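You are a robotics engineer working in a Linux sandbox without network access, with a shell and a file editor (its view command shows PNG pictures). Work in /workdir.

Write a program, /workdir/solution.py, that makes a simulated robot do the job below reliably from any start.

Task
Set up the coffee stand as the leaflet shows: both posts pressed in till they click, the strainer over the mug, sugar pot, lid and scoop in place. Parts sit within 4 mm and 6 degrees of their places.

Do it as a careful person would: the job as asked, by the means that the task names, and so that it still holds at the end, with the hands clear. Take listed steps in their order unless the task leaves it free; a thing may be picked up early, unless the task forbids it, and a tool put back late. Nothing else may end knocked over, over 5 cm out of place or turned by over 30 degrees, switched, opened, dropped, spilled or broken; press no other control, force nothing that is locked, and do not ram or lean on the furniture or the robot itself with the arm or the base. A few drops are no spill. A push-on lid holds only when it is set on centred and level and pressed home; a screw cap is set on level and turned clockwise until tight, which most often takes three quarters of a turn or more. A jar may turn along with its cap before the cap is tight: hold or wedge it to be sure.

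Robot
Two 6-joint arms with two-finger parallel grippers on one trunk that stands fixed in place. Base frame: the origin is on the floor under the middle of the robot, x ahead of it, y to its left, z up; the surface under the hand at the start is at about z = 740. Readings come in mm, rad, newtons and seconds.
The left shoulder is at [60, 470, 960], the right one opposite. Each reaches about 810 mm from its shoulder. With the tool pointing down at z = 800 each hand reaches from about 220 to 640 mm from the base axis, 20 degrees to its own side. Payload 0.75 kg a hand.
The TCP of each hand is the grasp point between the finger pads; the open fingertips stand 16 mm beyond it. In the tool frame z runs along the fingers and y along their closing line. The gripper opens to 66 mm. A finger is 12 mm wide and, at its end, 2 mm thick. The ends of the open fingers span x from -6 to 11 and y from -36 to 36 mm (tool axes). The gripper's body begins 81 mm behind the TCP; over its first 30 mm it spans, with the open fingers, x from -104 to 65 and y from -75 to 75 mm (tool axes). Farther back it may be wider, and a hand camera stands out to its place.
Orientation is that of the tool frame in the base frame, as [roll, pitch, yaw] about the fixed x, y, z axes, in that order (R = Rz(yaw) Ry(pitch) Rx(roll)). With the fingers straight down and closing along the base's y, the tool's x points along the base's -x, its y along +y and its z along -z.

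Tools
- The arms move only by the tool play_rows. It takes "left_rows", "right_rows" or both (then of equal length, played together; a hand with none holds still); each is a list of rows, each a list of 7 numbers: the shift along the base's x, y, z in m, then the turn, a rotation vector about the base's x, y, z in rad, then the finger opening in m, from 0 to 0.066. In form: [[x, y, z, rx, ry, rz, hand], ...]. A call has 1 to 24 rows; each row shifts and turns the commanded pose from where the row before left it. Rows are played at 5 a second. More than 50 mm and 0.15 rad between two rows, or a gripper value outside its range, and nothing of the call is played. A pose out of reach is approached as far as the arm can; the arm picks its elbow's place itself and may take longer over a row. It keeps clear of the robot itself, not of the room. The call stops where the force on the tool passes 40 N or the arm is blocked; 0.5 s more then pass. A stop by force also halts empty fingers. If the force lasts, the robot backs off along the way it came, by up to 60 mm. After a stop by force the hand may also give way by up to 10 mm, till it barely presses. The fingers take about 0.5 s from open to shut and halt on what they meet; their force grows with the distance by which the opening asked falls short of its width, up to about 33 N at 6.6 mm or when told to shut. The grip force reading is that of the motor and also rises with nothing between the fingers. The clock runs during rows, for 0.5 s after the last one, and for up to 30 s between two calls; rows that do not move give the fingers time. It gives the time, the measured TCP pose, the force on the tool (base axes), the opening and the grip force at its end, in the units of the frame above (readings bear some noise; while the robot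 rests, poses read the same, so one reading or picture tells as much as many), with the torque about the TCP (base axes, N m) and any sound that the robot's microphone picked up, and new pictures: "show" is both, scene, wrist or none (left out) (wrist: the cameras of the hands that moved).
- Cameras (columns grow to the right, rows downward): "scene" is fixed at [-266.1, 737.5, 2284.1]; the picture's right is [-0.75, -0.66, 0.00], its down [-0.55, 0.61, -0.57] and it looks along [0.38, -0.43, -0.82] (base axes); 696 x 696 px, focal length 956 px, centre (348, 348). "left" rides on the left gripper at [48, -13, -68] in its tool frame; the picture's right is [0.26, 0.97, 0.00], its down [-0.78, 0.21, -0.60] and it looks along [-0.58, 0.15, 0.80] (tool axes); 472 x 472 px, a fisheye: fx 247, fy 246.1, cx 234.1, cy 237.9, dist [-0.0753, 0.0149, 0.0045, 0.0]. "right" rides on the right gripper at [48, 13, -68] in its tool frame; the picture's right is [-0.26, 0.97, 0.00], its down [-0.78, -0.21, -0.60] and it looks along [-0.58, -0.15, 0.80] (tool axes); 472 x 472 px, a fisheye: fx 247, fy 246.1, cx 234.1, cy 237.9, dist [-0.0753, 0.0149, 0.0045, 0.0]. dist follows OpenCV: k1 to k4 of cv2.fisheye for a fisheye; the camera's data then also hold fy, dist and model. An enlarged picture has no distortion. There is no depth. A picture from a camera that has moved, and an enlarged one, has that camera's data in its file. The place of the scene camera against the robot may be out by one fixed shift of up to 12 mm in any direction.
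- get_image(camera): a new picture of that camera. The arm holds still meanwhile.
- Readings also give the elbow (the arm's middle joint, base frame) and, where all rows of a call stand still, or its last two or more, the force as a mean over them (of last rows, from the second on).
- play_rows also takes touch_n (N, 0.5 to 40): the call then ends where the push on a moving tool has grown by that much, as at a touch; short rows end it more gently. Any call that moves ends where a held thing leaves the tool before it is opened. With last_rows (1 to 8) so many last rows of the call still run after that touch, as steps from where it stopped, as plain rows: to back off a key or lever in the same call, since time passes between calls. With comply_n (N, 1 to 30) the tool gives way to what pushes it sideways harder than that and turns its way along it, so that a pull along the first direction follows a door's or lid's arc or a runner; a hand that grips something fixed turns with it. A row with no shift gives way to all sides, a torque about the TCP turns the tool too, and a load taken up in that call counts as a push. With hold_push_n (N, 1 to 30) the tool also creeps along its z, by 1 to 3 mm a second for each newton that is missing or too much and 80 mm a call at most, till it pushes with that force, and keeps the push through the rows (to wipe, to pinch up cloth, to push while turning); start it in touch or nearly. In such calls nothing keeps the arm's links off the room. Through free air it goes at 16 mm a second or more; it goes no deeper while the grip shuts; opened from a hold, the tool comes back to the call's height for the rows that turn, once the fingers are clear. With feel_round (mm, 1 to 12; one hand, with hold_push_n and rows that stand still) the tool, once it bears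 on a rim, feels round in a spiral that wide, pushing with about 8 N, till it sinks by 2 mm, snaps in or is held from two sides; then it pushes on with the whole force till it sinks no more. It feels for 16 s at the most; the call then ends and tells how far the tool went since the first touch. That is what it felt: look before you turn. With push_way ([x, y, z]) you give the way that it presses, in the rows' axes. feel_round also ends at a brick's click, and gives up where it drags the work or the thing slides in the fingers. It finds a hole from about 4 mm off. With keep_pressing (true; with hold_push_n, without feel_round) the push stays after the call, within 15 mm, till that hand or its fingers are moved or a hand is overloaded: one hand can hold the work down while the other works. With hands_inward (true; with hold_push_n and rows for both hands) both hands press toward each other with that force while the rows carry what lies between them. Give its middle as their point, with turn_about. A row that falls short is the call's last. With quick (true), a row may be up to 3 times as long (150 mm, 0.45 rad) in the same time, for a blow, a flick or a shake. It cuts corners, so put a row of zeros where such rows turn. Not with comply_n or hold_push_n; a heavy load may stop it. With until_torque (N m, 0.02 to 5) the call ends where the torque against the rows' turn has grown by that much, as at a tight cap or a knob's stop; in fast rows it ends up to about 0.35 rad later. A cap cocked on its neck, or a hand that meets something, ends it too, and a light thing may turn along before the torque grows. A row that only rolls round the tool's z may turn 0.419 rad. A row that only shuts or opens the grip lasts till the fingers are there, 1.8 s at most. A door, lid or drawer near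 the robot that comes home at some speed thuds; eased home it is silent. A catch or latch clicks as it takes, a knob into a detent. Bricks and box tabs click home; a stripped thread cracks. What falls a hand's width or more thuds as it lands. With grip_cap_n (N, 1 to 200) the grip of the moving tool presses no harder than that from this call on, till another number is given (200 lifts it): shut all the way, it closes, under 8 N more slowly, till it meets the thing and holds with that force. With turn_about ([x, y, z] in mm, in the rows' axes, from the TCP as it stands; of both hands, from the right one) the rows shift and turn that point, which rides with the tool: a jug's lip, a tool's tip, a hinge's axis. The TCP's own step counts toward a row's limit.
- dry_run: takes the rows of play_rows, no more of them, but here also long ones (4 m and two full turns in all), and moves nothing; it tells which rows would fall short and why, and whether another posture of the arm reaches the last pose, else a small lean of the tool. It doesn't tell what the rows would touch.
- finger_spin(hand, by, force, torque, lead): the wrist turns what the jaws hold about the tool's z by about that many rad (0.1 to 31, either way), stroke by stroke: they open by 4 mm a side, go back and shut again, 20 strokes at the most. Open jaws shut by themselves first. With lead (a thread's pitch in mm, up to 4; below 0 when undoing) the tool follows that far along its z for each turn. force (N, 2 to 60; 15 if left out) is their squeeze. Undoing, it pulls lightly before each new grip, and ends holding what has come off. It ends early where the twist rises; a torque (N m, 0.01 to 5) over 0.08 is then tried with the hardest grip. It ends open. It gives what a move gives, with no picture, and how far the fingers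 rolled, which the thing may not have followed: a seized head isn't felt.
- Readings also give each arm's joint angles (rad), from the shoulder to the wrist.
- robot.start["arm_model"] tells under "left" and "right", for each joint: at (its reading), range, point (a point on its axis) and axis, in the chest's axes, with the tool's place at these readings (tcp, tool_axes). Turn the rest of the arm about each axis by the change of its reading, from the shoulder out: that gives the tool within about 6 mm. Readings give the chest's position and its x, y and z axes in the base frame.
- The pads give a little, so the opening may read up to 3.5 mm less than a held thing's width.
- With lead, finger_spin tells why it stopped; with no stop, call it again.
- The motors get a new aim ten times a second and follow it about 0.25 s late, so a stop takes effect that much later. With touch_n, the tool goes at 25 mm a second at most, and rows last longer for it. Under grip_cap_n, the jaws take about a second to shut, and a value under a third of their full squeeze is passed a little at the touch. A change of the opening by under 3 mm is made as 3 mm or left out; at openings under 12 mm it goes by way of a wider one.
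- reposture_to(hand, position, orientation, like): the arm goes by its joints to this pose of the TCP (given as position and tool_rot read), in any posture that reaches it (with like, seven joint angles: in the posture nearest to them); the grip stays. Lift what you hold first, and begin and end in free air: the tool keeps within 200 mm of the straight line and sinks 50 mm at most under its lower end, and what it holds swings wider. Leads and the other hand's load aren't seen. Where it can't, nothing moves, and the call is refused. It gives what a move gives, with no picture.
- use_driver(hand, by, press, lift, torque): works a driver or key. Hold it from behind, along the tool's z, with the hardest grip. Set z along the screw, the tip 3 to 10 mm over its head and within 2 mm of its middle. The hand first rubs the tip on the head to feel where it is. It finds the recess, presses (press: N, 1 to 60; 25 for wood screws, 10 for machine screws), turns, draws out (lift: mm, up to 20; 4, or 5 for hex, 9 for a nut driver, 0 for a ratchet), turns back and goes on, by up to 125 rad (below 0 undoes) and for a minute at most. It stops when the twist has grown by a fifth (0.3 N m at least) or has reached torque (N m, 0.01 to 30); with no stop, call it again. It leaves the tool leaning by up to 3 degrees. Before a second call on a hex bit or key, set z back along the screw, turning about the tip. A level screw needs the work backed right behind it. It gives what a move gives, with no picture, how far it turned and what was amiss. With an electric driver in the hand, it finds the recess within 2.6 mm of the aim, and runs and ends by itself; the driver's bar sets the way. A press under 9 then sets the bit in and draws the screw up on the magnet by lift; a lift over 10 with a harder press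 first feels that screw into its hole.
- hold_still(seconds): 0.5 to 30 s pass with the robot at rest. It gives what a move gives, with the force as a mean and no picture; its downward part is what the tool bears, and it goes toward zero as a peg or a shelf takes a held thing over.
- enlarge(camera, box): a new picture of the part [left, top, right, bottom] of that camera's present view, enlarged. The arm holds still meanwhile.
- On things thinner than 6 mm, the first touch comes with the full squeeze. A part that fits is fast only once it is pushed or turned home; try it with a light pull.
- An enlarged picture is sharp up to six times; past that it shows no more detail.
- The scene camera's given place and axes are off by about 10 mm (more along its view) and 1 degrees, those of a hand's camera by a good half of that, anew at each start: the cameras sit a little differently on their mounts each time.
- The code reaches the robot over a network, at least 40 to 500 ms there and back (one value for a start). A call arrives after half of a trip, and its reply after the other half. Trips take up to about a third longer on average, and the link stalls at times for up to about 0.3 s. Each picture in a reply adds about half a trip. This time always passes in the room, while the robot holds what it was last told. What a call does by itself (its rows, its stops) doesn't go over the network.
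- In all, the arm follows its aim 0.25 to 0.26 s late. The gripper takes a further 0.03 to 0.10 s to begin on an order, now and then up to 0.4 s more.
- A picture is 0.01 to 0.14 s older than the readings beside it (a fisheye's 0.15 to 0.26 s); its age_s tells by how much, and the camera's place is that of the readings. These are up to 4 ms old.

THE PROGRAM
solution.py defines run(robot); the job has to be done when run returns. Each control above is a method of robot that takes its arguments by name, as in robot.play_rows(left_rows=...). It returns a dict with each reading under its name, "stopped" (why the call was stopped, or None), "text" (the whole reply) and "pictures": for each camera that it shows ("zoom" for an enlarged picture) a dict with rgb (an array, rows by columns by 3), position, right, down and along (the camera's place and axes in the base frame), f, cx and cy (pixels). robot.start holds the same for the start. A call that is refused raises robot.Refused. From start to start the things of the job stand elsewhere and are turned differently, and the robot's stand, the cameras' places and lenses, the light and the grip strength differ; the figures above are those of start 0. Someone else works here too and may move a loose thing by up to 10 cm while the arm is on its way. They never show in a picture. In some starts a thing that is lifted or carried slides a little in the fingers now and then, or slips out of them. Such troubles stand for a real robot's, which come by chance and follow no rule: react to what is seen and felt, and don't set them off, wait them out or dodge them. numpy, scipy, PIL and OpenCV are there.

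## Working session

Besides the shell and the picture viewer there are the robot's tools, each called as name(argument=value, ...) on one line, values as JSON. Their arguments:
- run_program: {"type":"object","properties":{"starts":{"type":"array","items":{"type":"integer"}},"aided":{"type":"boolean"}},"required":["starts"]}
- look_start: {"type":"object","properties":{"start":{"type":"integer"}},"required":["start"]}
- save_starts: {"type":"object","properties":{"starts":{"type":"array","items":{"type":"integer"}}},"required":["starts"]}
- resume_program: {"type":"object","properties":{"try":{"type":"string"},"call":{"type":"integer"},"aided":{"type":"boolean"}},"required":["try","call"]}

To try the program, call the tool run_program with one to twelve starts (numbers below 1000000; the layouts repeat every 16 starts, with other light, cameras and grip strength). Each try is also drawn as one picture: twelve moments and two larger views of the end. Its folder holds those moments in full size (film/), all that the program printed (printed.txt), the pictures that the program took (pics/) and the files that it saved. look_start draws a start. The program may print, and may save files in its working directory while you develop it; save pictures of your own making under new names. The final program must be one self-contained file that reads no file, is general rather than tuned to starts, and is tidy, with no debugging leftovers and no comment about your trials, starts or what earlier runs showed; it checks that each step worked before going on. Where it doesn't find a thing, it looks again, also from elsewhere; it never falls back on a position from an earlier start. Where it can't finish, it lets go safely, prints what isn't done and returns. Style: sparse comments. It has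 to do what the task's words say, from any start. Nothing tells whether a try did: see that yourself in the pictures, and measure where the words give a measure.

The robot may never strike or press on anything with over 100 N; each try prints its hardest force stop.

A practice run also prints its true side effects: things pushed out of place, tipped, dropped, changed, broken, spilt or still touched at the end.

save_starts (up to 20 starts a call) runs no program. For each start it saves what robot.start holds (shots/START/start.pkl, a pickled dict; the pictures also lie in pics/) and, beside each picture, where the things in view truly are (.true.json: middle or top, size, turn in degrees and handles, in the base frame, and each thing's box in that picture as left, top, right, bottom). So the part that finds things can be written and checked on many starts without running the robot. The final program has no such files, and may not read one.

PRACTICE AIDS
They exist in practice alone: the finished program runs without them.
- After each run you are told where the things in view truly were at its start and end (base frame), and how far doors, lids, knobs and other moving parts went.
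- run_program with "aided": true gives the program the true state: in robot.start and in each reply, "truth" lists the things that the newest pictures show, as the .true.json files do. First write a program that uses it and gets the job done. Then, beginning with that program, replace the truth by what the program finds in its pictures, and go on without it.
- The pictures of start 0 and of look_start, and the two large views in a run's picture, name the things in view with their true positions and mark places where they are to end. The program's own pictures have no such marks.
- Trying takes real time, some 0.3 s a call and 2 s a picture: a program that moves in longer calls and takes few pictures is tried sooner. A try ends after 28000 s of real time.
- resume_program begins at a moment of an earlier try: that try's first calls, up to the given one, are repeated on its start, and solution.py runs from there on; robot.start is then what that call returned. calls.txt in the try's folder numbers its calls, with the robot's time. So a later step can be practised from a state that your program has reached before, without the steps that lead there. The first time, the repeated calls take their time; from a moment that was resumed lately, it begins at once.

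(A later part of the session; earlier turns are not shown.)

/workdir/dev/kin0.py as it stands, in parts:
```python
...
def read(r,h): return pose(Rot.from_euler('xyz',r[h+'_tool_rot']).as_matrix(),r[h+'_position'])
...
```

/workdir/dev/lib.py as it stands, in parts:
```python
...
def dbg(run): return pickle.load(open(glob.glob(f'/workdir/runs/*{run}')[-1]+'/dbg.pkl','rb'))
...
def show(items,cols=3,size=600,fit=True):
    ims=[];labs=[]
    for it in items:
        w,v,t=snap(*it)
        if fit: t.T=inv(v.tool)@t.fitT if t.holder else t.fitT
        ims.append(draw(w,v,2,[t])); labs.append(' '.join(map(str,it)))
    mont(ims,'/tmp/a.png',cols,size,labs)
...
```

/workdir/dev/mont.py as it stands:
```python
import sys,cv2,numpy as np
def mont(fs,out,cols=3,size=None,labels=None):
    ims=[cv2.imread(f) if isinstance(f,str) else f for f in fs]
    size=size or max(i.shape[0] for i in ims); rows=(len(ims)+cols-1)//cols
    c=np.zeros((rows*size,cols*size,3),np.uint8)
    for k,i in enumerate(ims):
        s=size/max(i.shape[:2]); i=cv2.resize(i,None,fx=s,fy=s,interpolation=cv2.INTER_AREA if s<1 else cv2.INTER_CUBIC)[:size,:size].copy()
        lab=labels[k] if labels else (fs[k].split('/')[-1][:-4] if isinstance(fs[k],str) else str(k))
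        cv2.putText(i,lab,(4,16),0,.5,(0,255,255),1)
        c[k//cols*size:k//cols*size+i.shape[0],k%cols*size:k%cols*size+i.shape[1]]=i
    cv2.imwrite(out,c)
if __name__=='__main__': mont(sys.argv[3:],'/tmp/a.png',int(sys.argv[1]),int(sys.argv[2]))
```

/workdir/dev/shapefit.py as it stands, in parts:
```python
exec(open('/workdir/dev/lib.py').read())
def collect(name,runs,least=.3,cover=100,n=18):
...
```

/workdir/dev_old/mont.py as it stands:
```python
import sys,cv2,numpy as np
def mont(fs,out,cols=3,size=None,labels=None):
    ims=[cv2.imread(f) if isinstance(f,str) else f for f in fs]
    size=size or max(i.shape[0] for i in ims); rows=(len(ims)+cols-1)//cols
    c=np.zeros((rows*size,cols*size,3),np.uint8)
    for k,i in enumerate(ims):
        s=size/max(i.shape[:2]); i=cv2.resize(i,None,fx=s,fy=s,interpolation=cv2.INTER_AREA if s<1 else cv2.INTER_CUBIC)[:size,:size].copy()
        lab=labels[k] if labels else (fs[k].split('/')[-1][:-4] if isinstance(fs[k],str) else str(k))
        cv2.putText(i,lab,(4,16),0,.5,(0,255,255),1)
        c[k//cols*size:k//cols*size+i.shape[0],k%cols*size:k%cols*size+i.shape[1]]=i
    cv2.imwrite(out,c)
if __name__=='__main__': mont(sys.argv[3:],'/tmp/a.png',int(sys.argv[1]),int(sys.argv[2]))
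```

```bash
cd /workdir; cat src/h_job.py dev/dbg.py dev/log.py dev/lib.py
```

```text
# ---------------------------------------------------------------- the job

# Where the left hand stands to look over the table: x, y, z, heading, lean and roll. The right one mirrors it.
LOOKOUTS = [(300, 400, 1070, 0, -5, 0), (510, 390, 1040, -25, 5, 25), (450, 150, 1020, -20, 0, -10), (270, 130, 1040, -45, -8, 10)]
FURTHER_LOOKOUTS = [(580, 260, 1000, 10, 15, 0), (540, 520, 1020, -50, 0, 0), (330, 0, 990, -20, 15, 0), (300, 330, 1020, -90, 0, 30)]


class Job:
    def __init__(self, robot):
        self.arms = [Arm(robot, side) for side in ("left", "right")]
        self.world = World(self.arms)

    def lookout(self, arm, place):
        x, y, z, heading, lean, roll = place
        R = rot_z(-arm.sign * heading * DEG) @ rot_y(-lean * DEG) @ DOWN @ rot_z(arm.sign * roll * DEG)
        return arm.solve(pose(R, (x, -arm.sign * y, z)))

    def finger_view(self, arm):
        return arm.shoot(apply(arm.tool, [p for side in (1, -1) for p in finger_corners(arm.opening, side, -8, 30)]))

    def survey(self):
        """Looks over the table from above, calibrating each camera by its fingers on the way."""
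        w, views = self.world, []
        for arm in self.arms:
            arm.send([arm.aim + arm.inverse(shifted(arm.read, max(0.0, 1060 - arm.read[2, 3]) * Z)) - arm.q])
            arm.resync(PARK)
        for arm in self.arms:
            wide, close = [], []
            for k, place in enumerate(LOOKOUTS):
                arm.grip = 30 if k == 1 else OPEN
                arm.go(np.linspace(arm.q, self.lookout(arm, place), 8)[1:], rest=4)
                wide.append(arm.shoot())
                if k < 2:
                    close.append(self.finger_view(arm))
            arm.go(np.linspace(arm.q, PARK, 8)[1:])
            balance_white(arm, wide)
            for view in close:
                view.develop()
                w.sight_fingers(view)
            views += wide
        w.find_all(views)

    # ------------------------------------------------------------ going and looking

    def park(self, arm):
        if np.abs(arm.q - PARK).max() > 0.1:
            arm.go(find_way(self.world, arm, PARK), rest=0)
            arm.resync(PARK)

    def travel(self, arm, T):
        q = arm.solve(T)
        if not within(q):
            raise Setback("the %s arm cannot reach that far" % arm.side)
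        self.park(self.arms[arm is self.arms[0]])
        arm.go(find_way(self.world, arm, q), rest=4)
        self.world.drift(arm)

    def above(self, arm, T, heights):
        """The first of these heights over T that the arm reaches with room to spare."""
        room = Room(self.world)
        for height in heights:
            U = shifted(T, height * Z)
            if np.isfinite(strain(arm, U)) and room.hand_gap(arm, arm.solve(U), arm.grip) > 8:
                return U
        return T

    def frame(self, arm, *clouds, margin=8.0):
        P = np.vstack(clouds)
        return arm.shoot(np.vstack([P + d for d in np.vstack([np.eye(3), -np.eye(3)]) * margin]))

    def check_scene(self, view, *but):
        """Looks anew for each thing in the view that is not where it was."""
        w = self.world
        for thing in w.known(*but, w.leaflet, w.beaker):
            if not thing.holder and view.inside(view.project(thing.middle), 25) and w.sight(view, thing) is False:
                if thing.fit.quality < 0.3 and not thing.support:
                    w.find(thing, [view], near=thing.middle, least=1.3)

    def search(self, thing):
        """Looks over the table for a thing that has gone from its place."""
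        w, near = self.world, None if thing.T is None else thing.middle
        thing.T = thing.holder = thing.support = None
        thing.depth = 0.0
        stands = [(arm, self.lookout(arm, place)) for arm in self.arms if not arm.held for place in LOOKOUTS + FURTHER_LOOKOUTS]
        if near is not None:
            stands.sort(key=lambda s: norm((apply(s[0].tool_at(s[1]), (-80, 0, 280)) - near)[:2]))
        for arm, q in stands:
            self.travel(arm, arm.tool_at(q))
            if w.find(thing, [arm.shoot()], least=1.2):
                return
        raise Setback("the %s is nowhere to be seen" % thing.name)

    def watch(self, arm, thing, margin):
        """A close look at a thing that is about to be taken."""
        w, before = self.world, thing.T
        view = self.frame(arm, thing.cloud, margin=margin)
        seen = w.sight(view, thing)
        if seen is False:
            if not w.find(thing, [view, arm.shoot()], [thing.rest] if thing.rest is not None else None, thing.middle):
                raise Lost(thing)
        if seen and thing.kind.handle:
            w.aim_handle(thing, [view])
        change = between(before, thing.T)
        if norm(change[:3]) > 25 or (thing.kind.fold and norm(change[3:]) > 0.25):
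            raise Replan("the %s lies elsewhere" % thing.name)

    def watch_held(self, arm, view):
        """Updates where the held thing sits in the fingers."""
        w, thing = self.world, arm.held
        w.slacken(thing, (0.3, 0.1, 0.3, 0.003, 0.008, 0.003))
        if w.sight(view, thing) is False:
            w.slacken(thing, (4, 0.5, 6, 0.04, 0.2, 0.06))
            return w.sight(view, thing)
        return True

    # ------------------------------------------------------------ taking and leaving

    def pick(self, thing, leg):
        w, arm, grip = self.world, leg.arm, leg.grip
        local = inv(thing.T) @ leg.pick

        def target(back):
            return thing.T @ local @ pose(p=-back * Z)

        arm.grip = grip.opening
        self.travel(arm, self.above(arm, target(grip.standoff), (80, 55, 30)))
        self.check_scene(arm.shoot(), thing)
        self.watch(arm, thing, 20)
        self.travel(arm, target(grip.standoff))
        self.watch(arm, thing, 8)
        arm.settle(target(grip.standoff), near=1.5, tilt=0.03)
        arm.glide(target(12), touch_n=15)
        self.watch(arm, thing, 5)
        arm.glide(target(0), 5, touch_n=15)
        arm.settle(target(0), near=1.0, tilt=0.05)
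        arm.set_grip(0, 5)
        if abs(arm.opening - grip.width + 1) > 4 or arm.opening < 0.3:
            width = arm.opening
            arm.set_grip(grip.opening, 3)
            arm.glide(target(grip.standoff))
            raise Setback("the fingers shut to %.0f mm on the %s" % (width, thing.name))
        T = inv(arm.tool) @ thing.T
        T[1, 3] -= (T @ local)[1, 3]
        lift = Spot(thing.T, None, thing.depth).lift
        w.put(thing, T, np.full(6, 1e-3), holder=arm)
        w.slacken(thing, (1.5, 0.7, 1.5, 0.04, 0.05, 0.04))
        arm.held, thing.grip, thing.depth = thing, grip, 0.0
        arm.glide(shifted(arm.tool, lift * Z), 8)
        self.watch_held(arm, self.frame(arm, thing.cloud))

    def place(self, thing, leg):
        w, arm, spot = self.world, leg.arm, leg.spot
        twist = inv(spot.T) @ leg.drop @ thing.T

        def target(up):
            return shifted(spot.T @ twist, up * Z) @ inv(thing.T)

        def look(wide=False):
            ring = apply(spot.T, [(x, y, spot.depth) for x in (-40, 40) for y in (-40, 40)])
            low = thing.cloud[thing.cloud[:, 2] < thing.cloud[:, 2].min() + 70]
            view = arm.shoot() if wide else self.frame(arm, low, ring)
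            self.watch_held(arm, view)
            for support in spot.guides:
                if w.sight(view, support) is False and wide:
                    raise Lost(support)

        self.travel(arm, self.above(arm, target(spot.lift), (30, 15)))
        if spot.support:
            look(True)
            look()
            arm.settle(target(spot.depth + 9), thing.T[:3, 3], 1.0)
            look()
            self.insert(arm, thing, spot, target, look)
        else:
            self.watch_held(arm, self.frame(arm, thing.cloud))
            arm.glide(target(6))
            arm.follow(arm.line(target(-2.5)), 4, 2)
        self.let_go(arm, spot)

    def insert(self, arm, thing, spot, target, look):
        def height():
            return thing.pose[2, 3] - spot.T[2, 3]

        foot = thing.T[:3, 3]
        entry = spot.depth if thing.kind is not STRAINER else 20
        arm.settle(target(entry + 3), foot)
        look()
        foot = thing.T[:3, 3]
        arm.settle(target(entry + 3), foot, 0.4, 0.025)
        arm.inch(foot, -8 * Z, learn=0)
        note("entry", height(), arm.force)
        if height() > entry - 2.5:
            arm.send([], 10, hold_push_n=6, feel_round=4, push_way=[0, 0, -1])
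            note("felt", height(), arm.force, arm.heard[-500:])
            arm.aim = arm.q + arm.lead(arm.q, np.zeros(6))
        down = shifted(target(0), (thing.pose[:3, 3] - spot.T[:3, 3]) * [1, 1, 0])
        arm.follow(arm.line(shifted(down, -2 * Z)), 4, 2)
        note("down", height(), arm.force)
        if thing.kind is POST:
            arm.heard = ""
            for force in (12, 20, 28, 35):
                stopped = arm.press(down, foot, -force * Z)
                note("press", force, height(), arm.force, stopped, "click" in arm.heard)
                if "click" in arm.heard or stopped:
                    break
            note(arm.heard[-700:])
            arm.press(arm.tool, foot, -2 * Z)
        look()
        note("seen", between(spot.T, thing.pose))

    def let_go(self, arm, spot):
        w, thing = self.world, arm.held
        T, grip = thing.pose, thing.grip
        arm.set_grip(grip.opening, 4)
        arm.held = None
        w.put(thing, T, (1, 1, 1, 0.03, 0.03, 0.04), support=spot.support, by=arm)
        thing.depth = spot.depth
        if not spot.support:
            thing.rest = min(thing.kind.rests, key=lambda rest: -rest[2, :3] @ T[2, :3])
            thing.level()
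        arm.glide(arm.tool @ pose(p=-grip.standoff * Z), 8, 4)
        view = self.frame(arm, thing.cloud, margin=25)
        if spot.support:
            for support in spot.guides:
                w.sight(view, support)
            w.P[thing.slot, thing.slot] += np.diag(np.square([1, 1, 2, 0.05, 0.05, 0.05]))
        w.sight(view, thing)

    # ------------------------------------------------------------ the steps

    def plan(self, thing, goal, shunned):
        w, stops = self.world, []
        leg = find_route(w, thing, [goal], [], shunned)
        if leg and leg.cost < REGRIP + 0.3:
            return leg
        if thing.kind is STRAINER:
            stops += Spot(flat_pose(*w.beaker.T[:2, 3], TABLE_Z + BEAKER_TOP), None, SOCK).turns(0)
        elif thing.kind is not POST:
            stops += table_spots(w, thing, Room(w, thing))
        if thing.kind.fold == 1:
            stops += goal.turns(0)
        return find_route(w, thing, [goal], stops, shunned) or leg

    def bring(self, thing, goal):
        shunned = []
        for _ in range(14):
            leg = None
            try:
                if thing.T is None:
                    self.search(thing)
                if not thing.holder and goal.holds(thing):
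                    return True
                leg = self.plan(thing, goal, shunned)
                if not leg:
                    return False
                if thing.holder:
                    self.place(thing, leg)
                else:
                    self.pick(thing, leg)
            except Lost as lost:
                note("lost", lost.args[0].name)
                self.search(lost.args[0])
            except Replan as replan:
                note(replan)
            except Setback as setback:
                note(setback)
                if leg:
                    shunned.append((leg.arm, leg.drop if thing.holder else leg.pick))
        return False

    def steps(self):
        w, floor = self.world, BASE_TOP - RECESS
        yield w.mug, Spot(flat_pose(*MUG_SPOT, floor), w.base, RECESS)
        yield w.pot, Spot(flat_pose(*POT_SPOT, floor), w.base, RECESS)
        yield w.lid, Spot(flat_pose(0, 0, POT_TOP - LID_PLUG), w.pot, LID_PLUG)
        yield w.scoop, Spot(flat_pose(*SCOOP_SPOT, BASE_TOP - SCOOP_HOLE), w.base, SCOOP_HOLE)
        holes = [Spot(flat_pose(*hole, BASE_TOP - PEG), w.base, PEG) for hole in POST_SPOTS]
        holes.sort(key=lambda hole: -norm(hole.T[:3, 3] - self.arms[0].shoulder))
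        posts = sorted((w.post_a, w.post_b), key=lambda post: norm(post.middle - self.arms[0].shoulder))
        yield from zip(posts, holes)
        yield w.yoke, Bridge(w.base, posts)
        turn = PI * round((yaw_of(w.base.T) - yaw_of(w.yoke.T)) / PI)
        yield w.strainer, Spot(flat_pose(0, 0, YOKE_TOP, turn), w.yoke, SOCK)


def run(robot):
    job = Job(robot)
    job.survey()
    for thing, goal in job.steps():
        done = job.bring(thing, goal)
        note("=====", thing.name, done)
        if any(arm.held for arm in job.arms):
            return
    for arm in job.arms:
        job.park(arm)


# ======== debugging wrapper
import pickle, time as _time, traceback
np.set_printoptions(suppress=True, linewidth=250, precision=1)
_S = dict(clock=0.0, calls=0, snaps=[], truth={}, pic=None, replies=[])
_NAMES={'stand base':'base','coffee scoop':'scoop','enamel mug':'mug','sugar pot':'pot','sugar pot lid':'lid','ring yoke':'yoke','flannel strainer':'strainer','turned post':'post','strainer beaker':'beaker','yoke rest':'rest','peg block':'block'}
def note(*a):
    line = ' '.join((f'{x:.1f}' if isinstance(x, float) else str(x)).replace('\n', ' | ') for x in a)
    with open('log.txt', 'a') as f: f.write(f"{_S['clock']:6.1f} #{_S['calls']} {line}\n")
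    if line.startswith('====='): print(f"{_S['clock']:.0f}", line[6:], end='; ')
class _Robot:
    def __init__(s, r): s._r = r; s.start = r.start; s.Refused = r.Refused
    def __getattr__(s, n):
        f = getattr(s._r, n)
        def g(**k):
            try: rep = f(**k)
            except Exception as e:
                note('REFUSED', n, e); raise
            _S['calls'] += 1; _S['clock'] = rep.get('clock', _S['clock'])
            if rep.get('truth'): _S['truth'] = rep['truth']
            if rep.get('stopped'): note('STOP', n, rep['stopped'])
            for l in rep['text'].split('\n'):
                if any(x in l for x in ('sound', 'heard', 'thud', 'click', 'reach')): note('TEXT', l[:200])
            _S['replies'].append((n, k, {a: b for a, b in rep.items() if a != 'pictures'}, {c: {a: b for a, b in p.items() if a != 'rgb'} for c, p in (rep.get('pictures') or {}).items()}))
            return rep
        return g
_view_init = View.__init__
def _vi(s, p, a):
    _view_init(s, p, a); s.call = _S['calls']; s.truth = _S['truth']
View.__init__ = _vi
def _state(w):
    return dict(P=w.P.astype(np.float32), arms=[(a.offsets.copy(), a.camera.copy(), a.white, a.q.copy(), a.opening, a.grip) for a in w.arms],
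                things={t.name: (t.T, t.rest, t.holder and t.holder.side, t.support and t.support.name, t.seat, t.depth) for t in w.things})
def _err(view, t):
    c = [x for x in view.truth if _NAMES.get(x['name']) == t.name.split('_')[0]]
    if not c or t.T is None: return ''
    m = apply(t.pose, {'mug': (0, -10, 28), 'strainer': (0, -24, -24)}.get(t.name, t.kind.mid)); x = min(c, key=lambda x: norm(m - x['centre']))
    return f"err{m - x['centre']} true{x['centre']} yaw{x['yaw']:.0f}/{yaw_of(t.pose) / DEG:.0f} tilt{x['tilt']}/{tilt_of(t.pose) / DEG:.0f}"
_sight = World.sight
def _si(w, view, t, *a, **k):
    st = _state(w); A = inv(view.arm.tool_at(view.q)) @ t.T if not t.holder else t.T
    r = _sight(w, view, t, *a, **k)
    B = inv(view.arm.tool_at(view.q)) @ t.T if not t.holder else t.T; d = between(A, B); R = view.tool[:3, :3]
    _S['snaps'].append((view.call, t.name, view.arm.side, view.q, view.opening, view.f, view.centre, st, t.fit.T, r))
    note(f"   see {t.name}{'*' * bool(t.holder)} p{view.call} {r} q{t.fit.quality:.2f} c{t.fit.cover:.0f} d{R @ d[:3]}{R @ d[3:] / DEG}", _err(view, t))
    return r
World.sight = _si
def _wrap(cls, name, fmt):
    f = getattr(cls, name)
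    def g(*a, **k):
        t = _time.process_time(); r = f(*a, **k); note(fmt(r, *a, **k), f'[{_time.process_time() - t:.1f}s]'); return r
    setattr(cls, name, g)
_wrap(World, 'find', lambda r, w, t, *a, **k: f"  find {t.name} {r} {getattr(t, 'worth', 0):.2f}")
_wrap(Job, 'plan', lambda r, j, t, *a, **k: f"PLAN {t.name} " + ('none' if not r else f"{r.arm.side} cost{r.cost:.1f} w{r.grip.width} gc{r.grip.cost:.1f} lean{math.acos(-r.pick[2, 2]) / DEG:.0f}>{math.acos(-r.drop[2, 2]) / DEG:.0f} to {r.spot.support and r.spot.support.name}{r.spot.T[:3, 3]}"))
_wrap(Arm, 'settle', lambda r, a, T, p=(0, 0, 0), *x, **k: f"  settle {apply(T, p) - apply(a.tool, p)}{between(a.tool, T)[3:] / DEG} f{a.force}")
_wrap(Arm, 'set_grip', lambda r, a, o, *x, **k: f"  grip {o} -> {a.opening:.1f} f{a.force}")
_run = run
def run(robot):
    try: _run(_Robot(robot))
    except Exception: note(traceback.format_exc()); print(traceback.format_exc()[-600:])
    finally: pickle.dump(_S, open('dbg.pkl', 'wb'))
import sys,re,glob
run=glob.glob(f'/workdir/runs/*{sys.argv[1]}')[-1]; t0=float(sys.argv[2]) if len(sys.argv)>2 else 0; t1=float(sys.argv[3]) if len(sys.argv)>3 else 1e9; lvl=int(sys.argv[4]) if len(sys.argv)>4 else 1
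first=None
for l in open(run+'/log.txt'):
    try: t=float(l.split()[0])
    except: print(l[:200].rstrip()); continue
    if not t0<=t<=t1: continue
    l=re.sub(r'\s+',' ',l).replace('[ ','[').replace(' ]',']').replace('-0. ','0 ').replace('. ',' ').replace('.]',']').replace(' [0.0s]','')
    if ' see ' in l:
        if lvl==0 or ' None q0.00' in l: continue
        m=re.search(r' d\[(.*?)\]\[(.*?)\]',l); d=[abs(float(x)) for x in m[1].split()]; a=[abs(float(x)) for x in m[2].split()]
        if lvl==1 and ('#26 ' in l or ' None ' in l or (' True ' in l and max(d)<1.5 and max(a[:2])<1.5)): continue
    if lvl<2 and (' settle ' in l or '#26 ' in l): continue
    print(l[:190])
import sys,json,glob,pickle,time,os
for f in sorted(glob.glob('/workdir/src/[a-z]_*.py')): exec(compile(open(f).read(),f,'exec'))
sys.path.insert(0,'/workdir/dev')
from mont import mont
np.set_printoptions(suppress=True,linewidth=200,precision=2)
NAMES={'stand base':'base','coffee scoop':'scoop','enamel mug':'mug','sugar pot':'pot','sugar pot lid':'lid','ring yoke':'yoke','flannel strainer':'strainer','turned post':'post','strainer beaker':'beaker','yoke rest':'rest','peg block':'block'}
def truths(s):
    th={}
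    for f in glob.glob(f'/workdir/shots/{s%16}/pics/*.true.json'):
        for t in json.load(open(f))['things']: th[(t['name'],round(t['centre'][1]))]=t
    return list(th.values())
def compare(w,tr):
    o=[]
    for t in w.things:
        n=t.name.split('_')[0]
        if t.T is None: o.append(f'{t.name}:MISSING'); continue
        c=[x for x in tr if NAMES.get(x['name'])==n]
        if not c: continue
        m=apply(t.pose,{'mug':(0,-10,28),'strainer':(0,-24,-24)}.get(n,t.kind.mid)); x=min(c,key=lambda x:norm(m-x['centre'])); e=m-x['centre']
        yaw=yaw_of(t.pose) if n!='scoop' else math.atan2(t.pose[1,0],t.pose[0,0])
        f=2 if n=='scoop' else t.kind.fold; ey=wrap((yaw-x['yaw']*DEG)*f)/f/DEG if f else 0
        o.append(f'{t.name[:6]} {norm(e[:2]):.1f}'+(f'z{e[2]:.0f}' if abs(e[2])>1.5 else '')+(f'@{ey:.0f}' if abs(ey)>1.5 else '')+('!!' if norm(e)>5 or abs(ey)>6 else ''))
    return ' '.join(o)
def draw(w,v,k=2,things=None):
    v.locate(); im=cv2.resize(v.raw[:,:,::-1],None,fx=k,fy=k,interpolation=cv2.INTER_CUBIC); op=round(v.opening,1)
    items=[(t.kind.shape,v.tool@t.T if t.holder else t.T,w.scenery(v,t)) for t in (things or w.known()) if not t.holder or t.holder is v.arm]+[(fingers(op,0,30),v.tool,[(fingers(op,30),v.tool)]+w.scenery(v)[1:])]
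    for parts,T,oth in items:
        o=Outline(v,parts,T,oth)
        if len(o)<2: continue
        o.search(4); m,t=o.match(T,2)
        for u,mm,tt,ww in zip(o.uv,m,t,o.weight):
            cv2.circle(im,tuple(int(a) for a in (u*k-.5)*16),18,(0,255,0) if abs(mm)<1.5 and tt/ww>.25 else ((0,0,255) if ww>.9 else (0,200,255)),-1,cv2.LINE_AA,4)
    return im
def mkarms(s=0):
    class R: start=pickle.load(open(f'/workdir/shots/{s%16}/start.pkl','rb'))
    return [Arm(R,h) for h in ('left','right')]
def mkview(arms,rec):
    side,tag,q,op,f,c,raw=rec; a=arms[side=='right']; a.q,a.opening=q,op; v=View(dict(f=f,cx=c[0],cy=c[1],rgb=raw),a); v.tag=tag; return v
def truth_world(s):
    arms=mkarms(s); w=World(arms); tr={}
    for t in truths(s): tr.setdefault(NAMES.get(t['name']),[]).append(t)
    def P(t,z=740): return flat_pose(*t['centre'][:2],z,t['yaw']*DEG)
    def at(th,T,mid,c): w.put(th,shifted(T,(np.array(c)-apply(T,mid))*[1,1,0]))
    for n in ('base','pot','lid','rest'):
        if n in tr: w.put(getattr(w,n),P(tr[n][0]))
    t=tr['mug'][0]; at(w.mug,P(t),(0,-10,28),t['centre'])
    t=tr['strainer'][0]; at(w.strainer,P(t,820),(0,-24,-24),t['centre']); w.put(w.beaker,flat_pose(*w.strainer.T[:2,3],740))
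    t=tr['yoke'][0]; w.put(w.yoke,P(t,t['centre'][2]-6))
    t=tr['scoop'][0]; at(w.scoop,P(t,0)@SCOOP.rests[0],SCOOP.mid,t['centre'])
    a,b=sorted(tr['post'],key=lambda t:t['centre'][1]); w.put(w.post_a,P(a,748)); w.put(w.post_b,P(b,748))
    d=np.subtract(b['centre'],a['centre']); w.put(w.block,flat_pose(*a['centre'][:2],740,math.atan2(d[1],d[0])))
    w.put(w.leaflet,flat_pose(875,60,740))
    return w
def survey_file(s): return pickle.load(open(f'/workdir/runs/00{8+(s>7)}_start{s}/views.pkl','rb'))
def seen_world(s):
    w=World(mkarms(s)); T=survey_file(s)[1]
    for t in w.things: w.put(t,T[t.name])
    w.post_a.depth=w.post_b.depth=14; w.strainer.depth=60
    return w
def topview(w,k=.55,extra=()):
    im=np.full((int(640*k),int(1150*k),3),235,np.uint8); f=lambda P:np.c_[(600-P[:,1])*k,(830-P[:,0])*k].astype(int)
    for a in w.arms:
        for r in (590,690): cv2.circle(im,tuple(f(a.shoulder[None])[0].tolist()),int(r*k),(200,200,200),1)
    col=dict(base=(60,100,170),leaflet=(150,150,150),block=(90,190,210),beaker=(120,120,120),rest=(90,190,210),mug=(170,60,20),pot=(0,0,200),lid=(0,0,120),scoop=(0,150,0),post_a=(0,0,0),post_b=(0,0,0),yoke=(30,70,140),strainer=(160,0,160))
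    for t in w.known():
        P=t.cloud
        if t.name=='base': P=P[(P[:,2]<760)|(np.abs(t.kind.cloud[:,1]+56)<1)]; P=P[P[:,2]>745]
        for u in f(P): cv2.circle(im,tuple(u.tolist()),0,col[t.name])
    for P in extra:
        for u in f(P): cv2.circle(im,tuple(u.tolist()),1,(255,0,0))
    return im
def dbg(run): return pickle.load(open(glob.glob(f'/workdir/runs/*{run}')[-1]+'/dbg.pkl','rb'))
def aims(run):
    S=dbg(run); arms=dict(zip(('left','right'),mkarms())); C={}; out=[]; last={}
    for i,(n,k,r,p) in enumerate(S['replies']):
        if n=='reposture_to': C[k['hand']]=pose(Rotation.from_euler('xyz',k['orientation']).as_matrix(),k['position']); arms[k['hand']].note(r); last[k['hand']]=(arms[k['hand']].inverse(C[k['hand']]),arms[k['hand']].q)
        if n!='play_rows': continue
        for side,a in arms.items():
            if side+'_rows' in k and C.get(side) is not None:
                for row in k[side+'_rows']: C[side]=nudged(C[side],np.r_[np.array(row[:3])*1000,row[3:6]])
                a.note(r)
                if r['stopped']: C[side]=a.read
                elif 'hold_push_n' in k: C[side]=None; continue
                aim=a.inverse(C[side]); out.append(dict(i=i+1,side=side,aim=aim,q=a.q,aim0=last[side][0],q0=last[side][1],rows=len(k[side+'_rows']),stopped=r['stopped'],force=a.force,t=r['clock'],arm=a)); last[side]=(aim,a.q)
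    return out
def snap(run,call,name=None,k=0):
    run=glob.glob(f'/workdir/runs/*{run}')[-1]; S=_cache.setdefault(run,None) or _cache.__setitem__(run,pickle.load(open(run+'/dbg.pkl','rb'))) or _cache[run]
    s=[s for s in S['snaps'] if s[0]==call and name in (None,s[1])][k]; call,name,side,q,op,f,c,st,fit,r=s
    arms=mkarms(); w=World(arms); w.P=st['P'].astype(float)
    for a,x in zip(arms,st['arms']): a.offsets,a.camera,a.white,a.q,a.opening,a.grip=x
    for t in w.things:
        t.T,t.rest,h,sup,t.seat,t.depth=st['things'][t.name]; t.holder=h and arms[h=='right']; t.support=sup and getattr(w,sup)
        if h: t.holder.held=t
    a=arms[side=='right']; keep=a.q,a.opening; a.q,a.opening=q,op
    v=View(dict(f=f,cx=c[0],cy=c[1],rgb=cv2.imread(sorted(glob.glob(f'{run}/pics/*_zoom.png'),key=lambda f:int(f.split('/')[-1].split('_')[0]))[sum(x[0]=='enlarge' for x in S['replies'][:call])-1])[:,:,::-1].copy()),a); a.q,a.opening=keep
    t=getattr(w,name); t.fitT=fit
    return w,v,t
_cache={}

def show(items,cols=3,size=600,fit=True):
    ims=[];labs=[]
    for it in items:
        w,v,t=snap(*it)
        if fit: t.T=inv(v.tool)@t.fitT if t.holder else t.fitT
        ims.append(draw(w,v,2,[t])); labs.append(' '.join(map(str,it)))
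    mont(ims,'/tmp/a.png',cols,size,labs)
def loose(w,v,t,T=None,shape=None,sig=(4,4,4,.1,.1,.1),n=6):
    v.locate(); T=t.fitT if T is None else T; S=np.diag(np.square(sig)); oth=w.scenery(v,t); rng=np.random.default_rng(0)
    return max((refine(v,shape or t.kind.shape,shifted(T,rng.normal(size=3)*1.5*(k>0)),T,S,oth,(20,12,7,4)) for k in range(n)),key=lambda f:f.quality)
```

```bash
cd /workdir; python3 dev/log.py 011_start9 180 260 2 | cut -c1-220; ls runs | tail
```

```text
 180.6 #88 settle [-0.2 0.2 -0.4][0 -0.2 -0.1] f[2.2 2.3 -3.4] 
 180.6 #89 see pot* p89 True q0.91 c127 d[0 0 -0.1][0.2 -0.3 -0] err[10.4 3.8 -0.3] true[560.0, -55.0, 797.0] yaw-163/-13 tilt0/0 
 180.6 #89 see base p89 True q0.98 c75 d[0 -0.1 -0.3][0 0 -0] err[8.4 2.3 -0.1] true[488.0, -18.0, 752.0] yaw-13/-13 tilt0/0 
 189.3 #94 settle [-0.2 -0.3 -0.4][0 0.1 -0.1] f[11.1 8.4 -3.4] 
 189.3 #95 see pot* p95 True q0.90 c126 d[0 0 0][0.1 -0.1 -0] err[10 3.4 -0.2] true[560.0, -54.0, 791.0] yaw-163/-13 tilt0/0 
 189.3 #95 see base p95 True q0.97 c77 d[0 0 0.1][0 0 0] err[8.4 2.3 0] true[488.0, -18.0, 752.0] yaw-13/-13 tilt0/0 
 197.8 #100 settle [1.1 0.1 0.7][0.1 0.1 -0.2] f[-6 -5.5 0.9] 
 199.7 #101 entry 4.0 [-8.6 -8.2 2.9] 
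 218.0 #102 felt -0.7 [1.4 -0.1 7.6] ght_contact_force: [-4.5, -10.2, 4.8] | right_mean force: [1.43, -0.09, 7.57] | right_wrist_torque: [0.12, -0.24, 0.06] | right_opening: 46.6 | right_gri
 220.0 #103 down -0.8 [-9.9 -15.4 15.8] 
 220.0 #104 see pot* p104 True q0.81 c95 d[-0.5 -0.2 0.1][0 0.3 0] err[10.6 3.1 -0] true[558.0, -54.0, 781.0] yaw-163/-13 tilt0/0 
 220.0 #104 see base p104 True q0.95 c92 d[-1.1 0.4 0.2][0 0 -0.9] err[9.3 2.7 0.2] true[486.0, -18.0, 752.0] yaw-14/-14 tilt0/0 
 220.0 #104 seen [0 1.3 -0.3 0 0 0] 
 222.4 #105 grip 65.0 -> 64.9 f[-2.7 -5.4 9.5] 
 225.8 #107 see base p107 False q0.06 c169 d[0 0 -0.2][0 0 -0] err[24.3 3.7 0] true[471.0, -19.0, 752.0] yaw-19/-14 tilt0/0 
 225.8 #107 see pot p107 False q0.41 c100 d[0 0 -0.2][0 0 -0] err[30.6 7.1 -4.3] true[538.0, -58.0, 785.0] yaw-165/-13 tilt10/0 
 225.8 #107 ===== pot True 
 225.8 #107 PLAN lid right cost0.7 w15.8 gc0.0 lean35>35 to pot[568.6 -50.8 798.2] [0.1s] 
 230.5 #110 see lid p110 False q0.01 c258 d[0 0 -0.3][0 0 0] err[8.7 1.8 0] true[276.0, -313.0, 753.0] yaw18/-6 tilt0/0 
 230.5 #111 find lid False 1.74 [0.3s] 
 230.5 #111 lost lid 
 235.8 #113 see lid p113 True q0.98 c49 d[-0.1 -0.1 0.8][-0.3 0 -0] err[10.7 2 -0] true[276.0, -313.0, 753.0] yaw18/-0 tilt0/0 
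 235.8 #113 find lid True 1.57 [0.2s] 
 235.8 #113 PLAN lid right cost0.7 w15.8 gc0.0 lean35>35 to pot[568.6 -50.8 798.2] [0.1s] 
 239.8 #116 see lid p116 False q0.01 c265 d[0 0 0][0 0 0] err[10.7 2 0] true[276.0, -313.0, 753.0] yaw18/-0 tilt0/0 
 239.8 #117 find lid False 1.57 [0.2s] 
 239.8 #117 lost lid 
 245.0 #119 see lid p119 True q0.99 c49 d[-0.1 -0.2 1.3][-0.3 0.1 -0] err[10.8 2 -0] true[276.0, -313.0, 753.0] yaw18/-0 tilt0/0 
 245.0 #119 find lid True 1.58 [0.2s] 
 245.0 #119 PLAN lid right cost0.7 w15.8 gc0.0 lean35>35 to pot[568.6 -50.8 798.2] 
 248.9 #122 see lid p122 False q0.01 c264 d[0 0 0][0 0 -0] err[10.8 2 0] true[276.0, -313.0, 753.0] yaw18/-0 tilt0/0 
 248.9 #123 find lid False 1.58 [0.2s] 
 248.9 #123 lost lid 
 253.9 #125 see lid p125 True q0.99 c49 d[-0.1 -0.1 0.8][-0.2 -0.1 -0] err[10.4 1.9 -0] true[276.0, -313.0, 753.0] yaw18/-0 tilt0/0 
 253.9 #125 find lid True 1.58 [0.3s] 
 253.9 #125 PLAN lid right cost0.7 w15.8 gc0.0 lean35>35 to pot[568.6 -50.8 798.2] [0.1s] 
 257.9 #128 see lid p128 False q0.02 c261 d[0 0 0][0 0 0] err[10.4 1.9 0] true[276.0, -313.0, 753.0] yaw18/-0 tilt0/0 
 257.9 #129 find lid False 1.58 [0.2s] 
 257.9 #129 lost lid 
009_start13
009_start14
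009_start15
009_start8
009_start9
010_start0
011_start1
011_start14
011_start15
011_start9
```

```bash
cd /workdir; cat > /tmp/x.py <<'E'
exec(open('/workdir/dev/lib.py').read())
S=dbg('011_start9')
for i in range(100,108):
    n,k,r,p=S['replies'][i]
    print(i+1,n,{a:b for a,b in k.items() if 'rows' not in a}); 
    if n=='play_rows':
        for row in k['right_rows']: print('    ',np.round(np.array(row)*1000,1))
    print('  ',r['text'][:600].replace('\n',' | '))
show([('011_start9',95,'pot'),('011_start9',104,'pot'),('011_start9',107,'pot')],3,520)
E
python3 /tmp/x.py | cut -c1-420 | grep -v "\[ *0\. *0\. *0\. *0\. *0\. *0\. *0\.\]"
```

```text
101 play_rows {}
     [-0.  -0.  -4.1 -2.6  3.1  0.   0. ]
     [-0.1 -0.1 -4.1 -2.6  3.1 -0.   0. ]
   clock: 199.7 | left_position: [312.3, 495.9, 1147.3] | left_tool_rot: [3.14, 0.01, -3.042] | left_contact_force: [-0.5, 0.2, 0.6] | left_mean force: [0.26, 0.01, 0.45] | left_wrist_torque: [0.04, -0.03, 0.02] | left_opening: 66.0 | left_gripper_force: 0.2 | left_joint angles: [-0.101, -0.314, 0.0, 1.604, -0.002, 1.843, -0.003] | left_elbow: [23.9, 466.0, 1264.1] | right_position: [566.3, -55.9, 796.9] | right_tool
102 play_rows {'hold_push_n': 6, 'feel_round': 4, 'push_way': [0, 0, -1]}
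   clock: 218.0 | left_position: [312.3, 495.9, 1147.3] | left_tool_rot: [3.14, 0.01, -3.042] | left_contact_force: [-0.8, 0.0, -0.1] | left_mean force: [0.02, -0.02, 0.02] | left_wrist_torque: [0.02, -0.01, 0.01] | left_opening: 66.0 | left_gripper_force: 0.2 | left_joint angles: [-0.101, -0.314, 0.0, 1.604, -0.002, 1.843, -0.003] | left_elbow: [23.9, 466.0, 1264.1] | right_position: [564.1, -58.0, 792.1] | right_to
103 play_rows {}
     [ -2.9  -1.7 -15.4 -12.5  23.   -2.    0. ]
     [ 1.2 -1.2 -0.4 -0.2  5.3 -4.3  0. ]
     [ 0.2  0.  -0.4 -0.2  5.3 -1.8  0. ]
     [ 0.1  0.  -0.2 -0.1  2.7 -0.9  0. ]
   clock: 220.0 | left_position: [312.3, 495.9, 1147.3] | left_tool_rot: [3.14, 0.01, -3.042] | left_contact_force: [-0.1, -0.5, 0.2] | left_mean force: [0.17, 0.03, -0.28] | left_wrist_torque: [0.0, 0.02, -0.02] | left_opening: 66.0 | left_gripper_force: 0.0 | left_joint angles: [-0.101, -0.314, 0.0, 1.604, -0.002, 1.843, -0.003] | left_elbow: [23.9, 466.0, 1264.1] | right_position: [564.9, -56.8, 792.1] | right_too
104 enlarge {'camera': 'right', 'box': [85, 30, 364, 308]}
   0.91 times; it has an f, cx and cy of its own
105 play_rows {}
     [ 0.  0.  0.  0.  0.  0. 65.]
     [ 0.  0.  0.  0.  0.  0. 65.]
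     [ 0.  0.  0.  0.  0.  0. 65.]
     [ 0.  0.  0.  0.  0.  0. 65.]
   clock: 222.4 | left_position: [312.3, 495.9, 1147.3] | left_tool_rot: [3.14, 0.01, -3.042] | left_contact_force: [-0.2, -0.3, -0.3] | left_mean force: [0.1, 0.35, 0.09] | left_wrist_torque: [0.02, 0.01, 0.02] | left_opening: 66.0 | left_gripper_force: 0.1 | left_joint angles: [-0.101, -0.314, 0.0, 1.604, -0.002, 1.843, -0.003] | left_elbow: [23.9, 466.0, 1264.1] | right_position: [558.6, -53.4, 780.6] | right_tool
106 play_rows {}
     [ -2.2   9.2  22.4  18.8 -21.8   6.6  65. ]
     [-2.  -1.5  4.7 -0.1  0.1 -0.  65. ]
     [-2.5 -2.   5.9 -0.1  0.2 -0.  65. ]
     [-2.5 -1.9  5.9 -0.1  0.2 -0.  65. ]
     [-2.5 -1.9  5.9 -0.1  0.2 -0.  65. ]
     [-2.5 -1.9  5.9 -0.1  0.2 -0.  65. ]
     [-2.9 -2.3  5.6 -2.1  2.5 -0.  65. ]
     [-2.  -1.6  4.7 -0.1  0.1  0.  65. ]
     [-1.  -0.8  2.3 -0.1  0.1  0.  65. ]
     [ 0.  0.  0.  0.  0.  0. 65.]
     [ 0.  0.  0.  0.  0.  0. 65.]
     [ 0.  0.  0.  0.  0.  0. 65.]
     [ 0.  0.  0.  0.  0.  0. 65.]
   clock: 225.8 | left_position: [312.3, 495.9, 1147.3] | left_tool_rot: [3.14, 0.01, -3.042] | left_contact_force: [0.4, 0.7, 0.7] | left_mean force: [-0.2, 0.11, 0.05] | left_wrist_torque: [-0.02, -0.07, 0.01] | left_opening: 66.0 | left_gripper_force: 0.1 | left_joint angles: [-0.101, -0.314, 0.0, 1.604, -0.002, 1.843, -0.003] | left_elbow: [23.9, 466.0, 1264.1] | right_position: [529.6, -59.9, 806.8] | right_tool
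107 enlarge {'camera': 'right', 'box': [85, 108, 302, 336]}
   1.53 times; it has an f, cx and cy of its own
108 play_rows {}
     [-18.2  -3.2  -8.8 -29.6  55.4   0.7  29.8]
     [-17.3 -22.9   3.8 -60.8  70.7  -4.7  29.8]
     [-22.8 -28.3   4.7 -72.6  87.9  -5.4  29.8]
     [-23.8 -27.5   4.6 -68.6  86.7  -5.   29.8]
     [-24.6 -26.8   4.6 -65.3  86.1  -4.8  29.8]
     [-25.3 -26.1   4.5 -62.5  86.1  -4.7  29.8]
     [-25.9 -25.5   4.6 -60.3  86.7  -4.8  29.8]
     [-26.5 -24.8   4.8 -58.4  87.7  -4.9  29.8]
     [-27.1 -24.2   4.9 -56.9  89.3  -5.2  29.8]
     [-22.  -18.9   4.  -44.6  72.9  -4.5  29.8]
     [-11.1  -9.3   2.1 -22.   37.   -2.4  29.8]
     [ 0.   0.   0.   0.   0.   0.  29.8]
     [ 0.   0.   0.   0.   0.   0.  29.8]
     [ 0.   0.   0.   0.   0.   0.  29.8]
     [ 0.   0.   0.   0.   0.   0.  29.8]
   clock: 230.5 | left_position: [312.3, 495.9, 1147.4] | left_tool_rot: [3.14, 0.01, -3.042] | left_contact_force: [0.0, -0.2, 0.2] | left_mean force: [0.19, -0.36, 0.16] | left_wrist_torque: [-0.01, 0.02, 0.01] | left_opening: 66.0 | left_gripper_force: 0.0 | left_joint angles: [-0.101, -0.314, 0.0, 1.604, -0.002, 1.843, -0.003] | left_elbow: [23.9, 466.0, 1264.1] | right_position: [286.8, -291.8, 863.1] | right_to
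```

View /tmp/a.png

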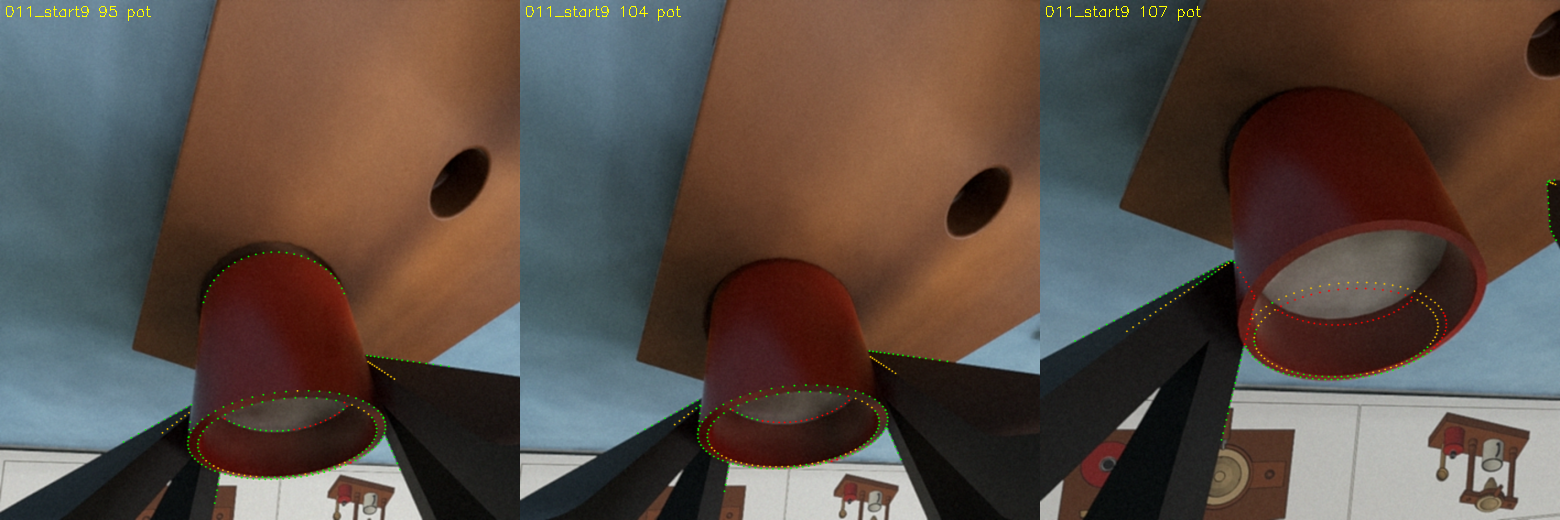

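```bash
cd /workdir; python3 dev/log.py 011_start15 0 900 0 | cut -c1-170 | head -120
```

```text
 91.0 #39 grip 0 -> 53.6 f[0.5 -1.8 3.9] 
 93.4 #41 PLAN mug right cost0.7 w55.5 gc0.0 lean41>41 to base[447.7 43.3 758.2] 
 126.5 #61 entry 0.8 [-9.4 -8.4 2.2] 
 127.8 #62 down 0.3 [8.4 5.6 -0.5] 
 127.8 #63 seen [0.7 1 0.7 0 0 0] 
 130.5 #64 grip 66.0 -> 66.1 f[-4.8 -4 0.6] 
 134.1 #66 ===== mug True 
 134.1 #66 PLAN pot right cost0.1 w49 gc0.0 lean10>10 to base[331.3 33.8 758.2] [0.1s] 
 154.7 #77 grip 0 -> 46.7 f[5.1 3.9 -0.7] 
 157.3 #79 PLAN pot right cost0.0 w49 gc0.0 lean10>10 to base[331.3 33.9 758.2] [0.1s] 
 176.2 #90 entry 4.6 [-5.8 -10.7 2.6] 
 181.3 #91 STOP play_rows stopped in row 10 (right hand): it sank and bears again, or is held from two sides; the commanded pose is now the measured one 
 181.3 #91 felt -1.1 [-4 -3.9 6.5] t_opening: 46.7 | right_gripper_force: 32.9 | right_joint angles: [1.127, 0.887, 0.0, 1.072, -0.159, 1.101, -2.161] | right_elbow: [176
 182.6 #92 down -1.0 [-5 -10.6 5.1] 
 182.6 #93 seen [0.4 0.7 -1.1 0 0 -0.7] 
 185.7 #94 grip 65.0 -> 64.6 f[1.9 2.8 0.7] 
 188.8 #96 ===== pot True 
 188.8 #96 PLAN lid right cost0.1 w15.8 gc0.0 lean10>10 to pot[331.4 33.1 797.2] [0.1s] 
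 209.7 #107 grip 0 -> 14.4 f[2.4 1 4.8] 
 212.2 #109 PLAN lid right cost0.0 w15.8 gc0.0 lean10>10 to pot[331.5 33.1 797.2] 
 248.0 #131 entry 2.5 [-6 -10.8 0.8] 
 249.9 #132 down 1.6 [0.9 4.7 5.3] 
 249.9 #133 seen [1.4 0.9 1.7 0 0 0.2] 
 253.0 #134 grip 29.8 -> 29.6 f[-1.3 -2.9 -0.3] 
 255.7 #136 ===== lid True 
 255.7 #136 PLAN scoop left cost3.4 w30 gc1.5 lean41>52 to base[339.2 -21.1 750.2] [4.0s] 
 277.1 #145 find scoop False 1.53 [0.8s] 
 277.1 #145 lost scoop 
 283.3 #147 find scoop True 1.57 [0.3s] 
 283.3 #147 PLAN scoop left cost7.3 w30 gc2.5 lean35>57 to base[339.2 -20.8 750.1] [3.3s] 
 310.2 #161 grip 0 -> 27.4 f[-0.1 -4.4 10.4] 
 312.5 #163 PLAN scoop left cost4.3 w30 gc0.0 lean35>57 to base[339.2 -20.8 750.1] [1.0s] 
 336.2 #176 entry 7.9 [-6.7 6.5 2.4] 
 338.3 #177 down -2.7 [0.1 -0.1 2] 
 338.3 #178 seen [0.8 0.1 -0.6 0 0 -0] 
 340.6 #179 grip 44 -> 44.1 f[1.8 -1.1 1.8] 
 343.4 #181 PLAN scoop right cost0.4 w30 gc0.3 lean1>0 to base[338.1 -19.4 749.7] 
 367.5 #193 grip 0 -> 26.2 f[-0.6 -0.6 5.3] 
 370.0 #195 PLAN scoop right cost0.1 w30 gc0.0 lean0>0 to base[338.8 -20 750] 
 400.9 #214 entry 12.7 [-6.1 -9.1 3.9] 
 404.0 #215 STOP play_rows stopped in row 10 (right hand): it sank and bears again, or is held from two sides; the commanded pose is now the measured one 
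 404.0 #215 felt -2.4 [-3.1 -4.2 4.3] pening: 26.2 | right_gripper_force: 32.7 | right_joint angles: [1.016, 0.759, 0.0, 1.143, 0.002, 1.26, 2.351] | right_elbow: [192.0,
 405.4 #216 down -2.3 [3.4 5.3 -0.5] 
 405.4 #217 seen [1.2 4.4 -2.5 0 0 0] 
 408.6 #218 grip 46.0 -> 46.4 f[1.4 2.1 0.3] 
 411.7 #220 ===== scoop True 
 411.7 #220 PLAN post_a left cost0.2 w17.2 gc0.0 lean20>20 to base[503.2 56.7 750] [0.2s] 
 436.6 #232 grip 0 -> 16.7 f[-5.9 1.8 1.2] 
 439.1 #234 PLAN post_a left cost0.1 w17.2 gc0.0 lean21>20 to base[503 56.8 750] 
 473.6 #255 entry 7.5 [-7.7 6.8 0.2] 
 475.7 #256 down 2.4 [5 -4.4 10.7] 
 477.7 #257 TEXT heard: snap 
 477.7 #257 press 12 0.7 [5.8 -5.9 19.5] None False 
 479.6 #258 press 20 0.3 [6.5 -6.2 20.6] None False 
 481.5 #259 press 28 -10.1 [6.3 -5.2 21.3] None False 
 483.5 #260 press 35 -20.3 [7.6 -6.8 23.8] None False 
 483.5 #260 st_torque: [-0.25, -0.22, 0.01] | left_opening: 16.3 | left_gripper_force: 33.4 | left_joint angles: [0.745, 0.778, 0.0, 1.115, 0.03, 0.948, -0.021] | left_el
 485.4 #262 seen [-10 9.5 -20.6 0 0.1 -2.4] 
 487.7 #263 grip 33.2 -> 33.4 f[0.6 -0.8 2.8] 
 491.4 #265 PLAN post_a left cost0.2 w17.2 gc0.0 lean16>20 to base[503.5 57.1 749.4] 
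 494.5 #269 find post_a True 1.04 [0.9s] 
 494.5 #269 the post_a lies elsewhere 
 494.5 #269 PLAN post_a none [0.2s] 
 494.5 #269 ===== post_a False 
 494.5 #269 PLAN post_b left cost0.2 w17.2 gc0.0 lean20>20 to base[390.8 29.6 750.2] 
 519.8 #282 grip 0 -> 16.3 f[-1.2 0.3 -0.5] 
 522.3 #284 PLAN post_b left cost0.1 w17.2 gc0.0 lean20>20 to base[390.6 29.8 750.2] 
 549.6 #301 entry 8.9 [-4.9 6.8 0] 
 551.7 #302 down 2.7 [1.9 -2.9 9.7] 
 553.6 #303 TEXT heard: snap 
 553.6 #303 press 12 0.2 [2.1 -3 19.5] None False 
 555.5 #304 press 20 -0.4 [4.6 -7.2 22.6] None False 
 557.5 #305 press 28 -8.5 [6.1 -8.2 21.8] None False 
 559.4 #306 press 35 -16.2 [5.9 -8 22.1] None False 
 559.4 #306 ist_torque: [-0.14, -0.36, 0.01] | left_opening: 16.3 | left_gripper_force: 32.6 | left_joint angles: [0.937, 0.588, 0.0, 1.449, -0.024, 0.801, 0.195] | left_
 561.3 #308 seen [-6.2 5 -16.5 0 0 -2.3] 
 563.4 #309 grip 33.2 -> 33.4 f[-1.4 1.9 1.6] 
 567.1 #311 PLAN post_b left cost0.1 w17.2 gc0.0 lean10>10 to base[390.4 29.8 749.8] [0.1s] 
 572.1 #313 find post_a False 1.04 [0.2s] 
 572.1 #315 find post_b False 0.77 [0.3s] 
 572.1 #315 lost post_b 
 584.0 #319 find post_b False 0.77 [0.4s] 
 594.1 #323 find post_b False 0.77 [0.3s] 
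 597.5 #325 find post_b False 0.77 [0.2s] 
 601.0 #327 find post_b False 0.77 [0.5s] 
 610.3 #331 find post_b False 0.77 
 613.7 #333 find post_b False 0.77 [0.5s] 
 622.6 #337 find post_b False 0.77 [0.3s] 
 631.2 #341 find post_b False 0.77 
 638.4 #345 find post_b False 0.77 
 642.0 #347 find post_b False 0.77 
 645.1 #349 find post_b False 0.77 
 652.4 #353 find post_b False 0.77 
 659.3 #357 find post_b False 0.77 
 667.5 #361 find post_b False 0.77 
 670.6 #363 find post_b False 0.77 
 674.6 #365 find post_b False 0.77 
 674.6 #365 Traceback (most recent call last): | File "solution.py", line 1772, in bring | self.pick(thing, leg) | ~~~~~~~~~^^^^^^^^^^^^ | File "solution.py", line 1641, 
```

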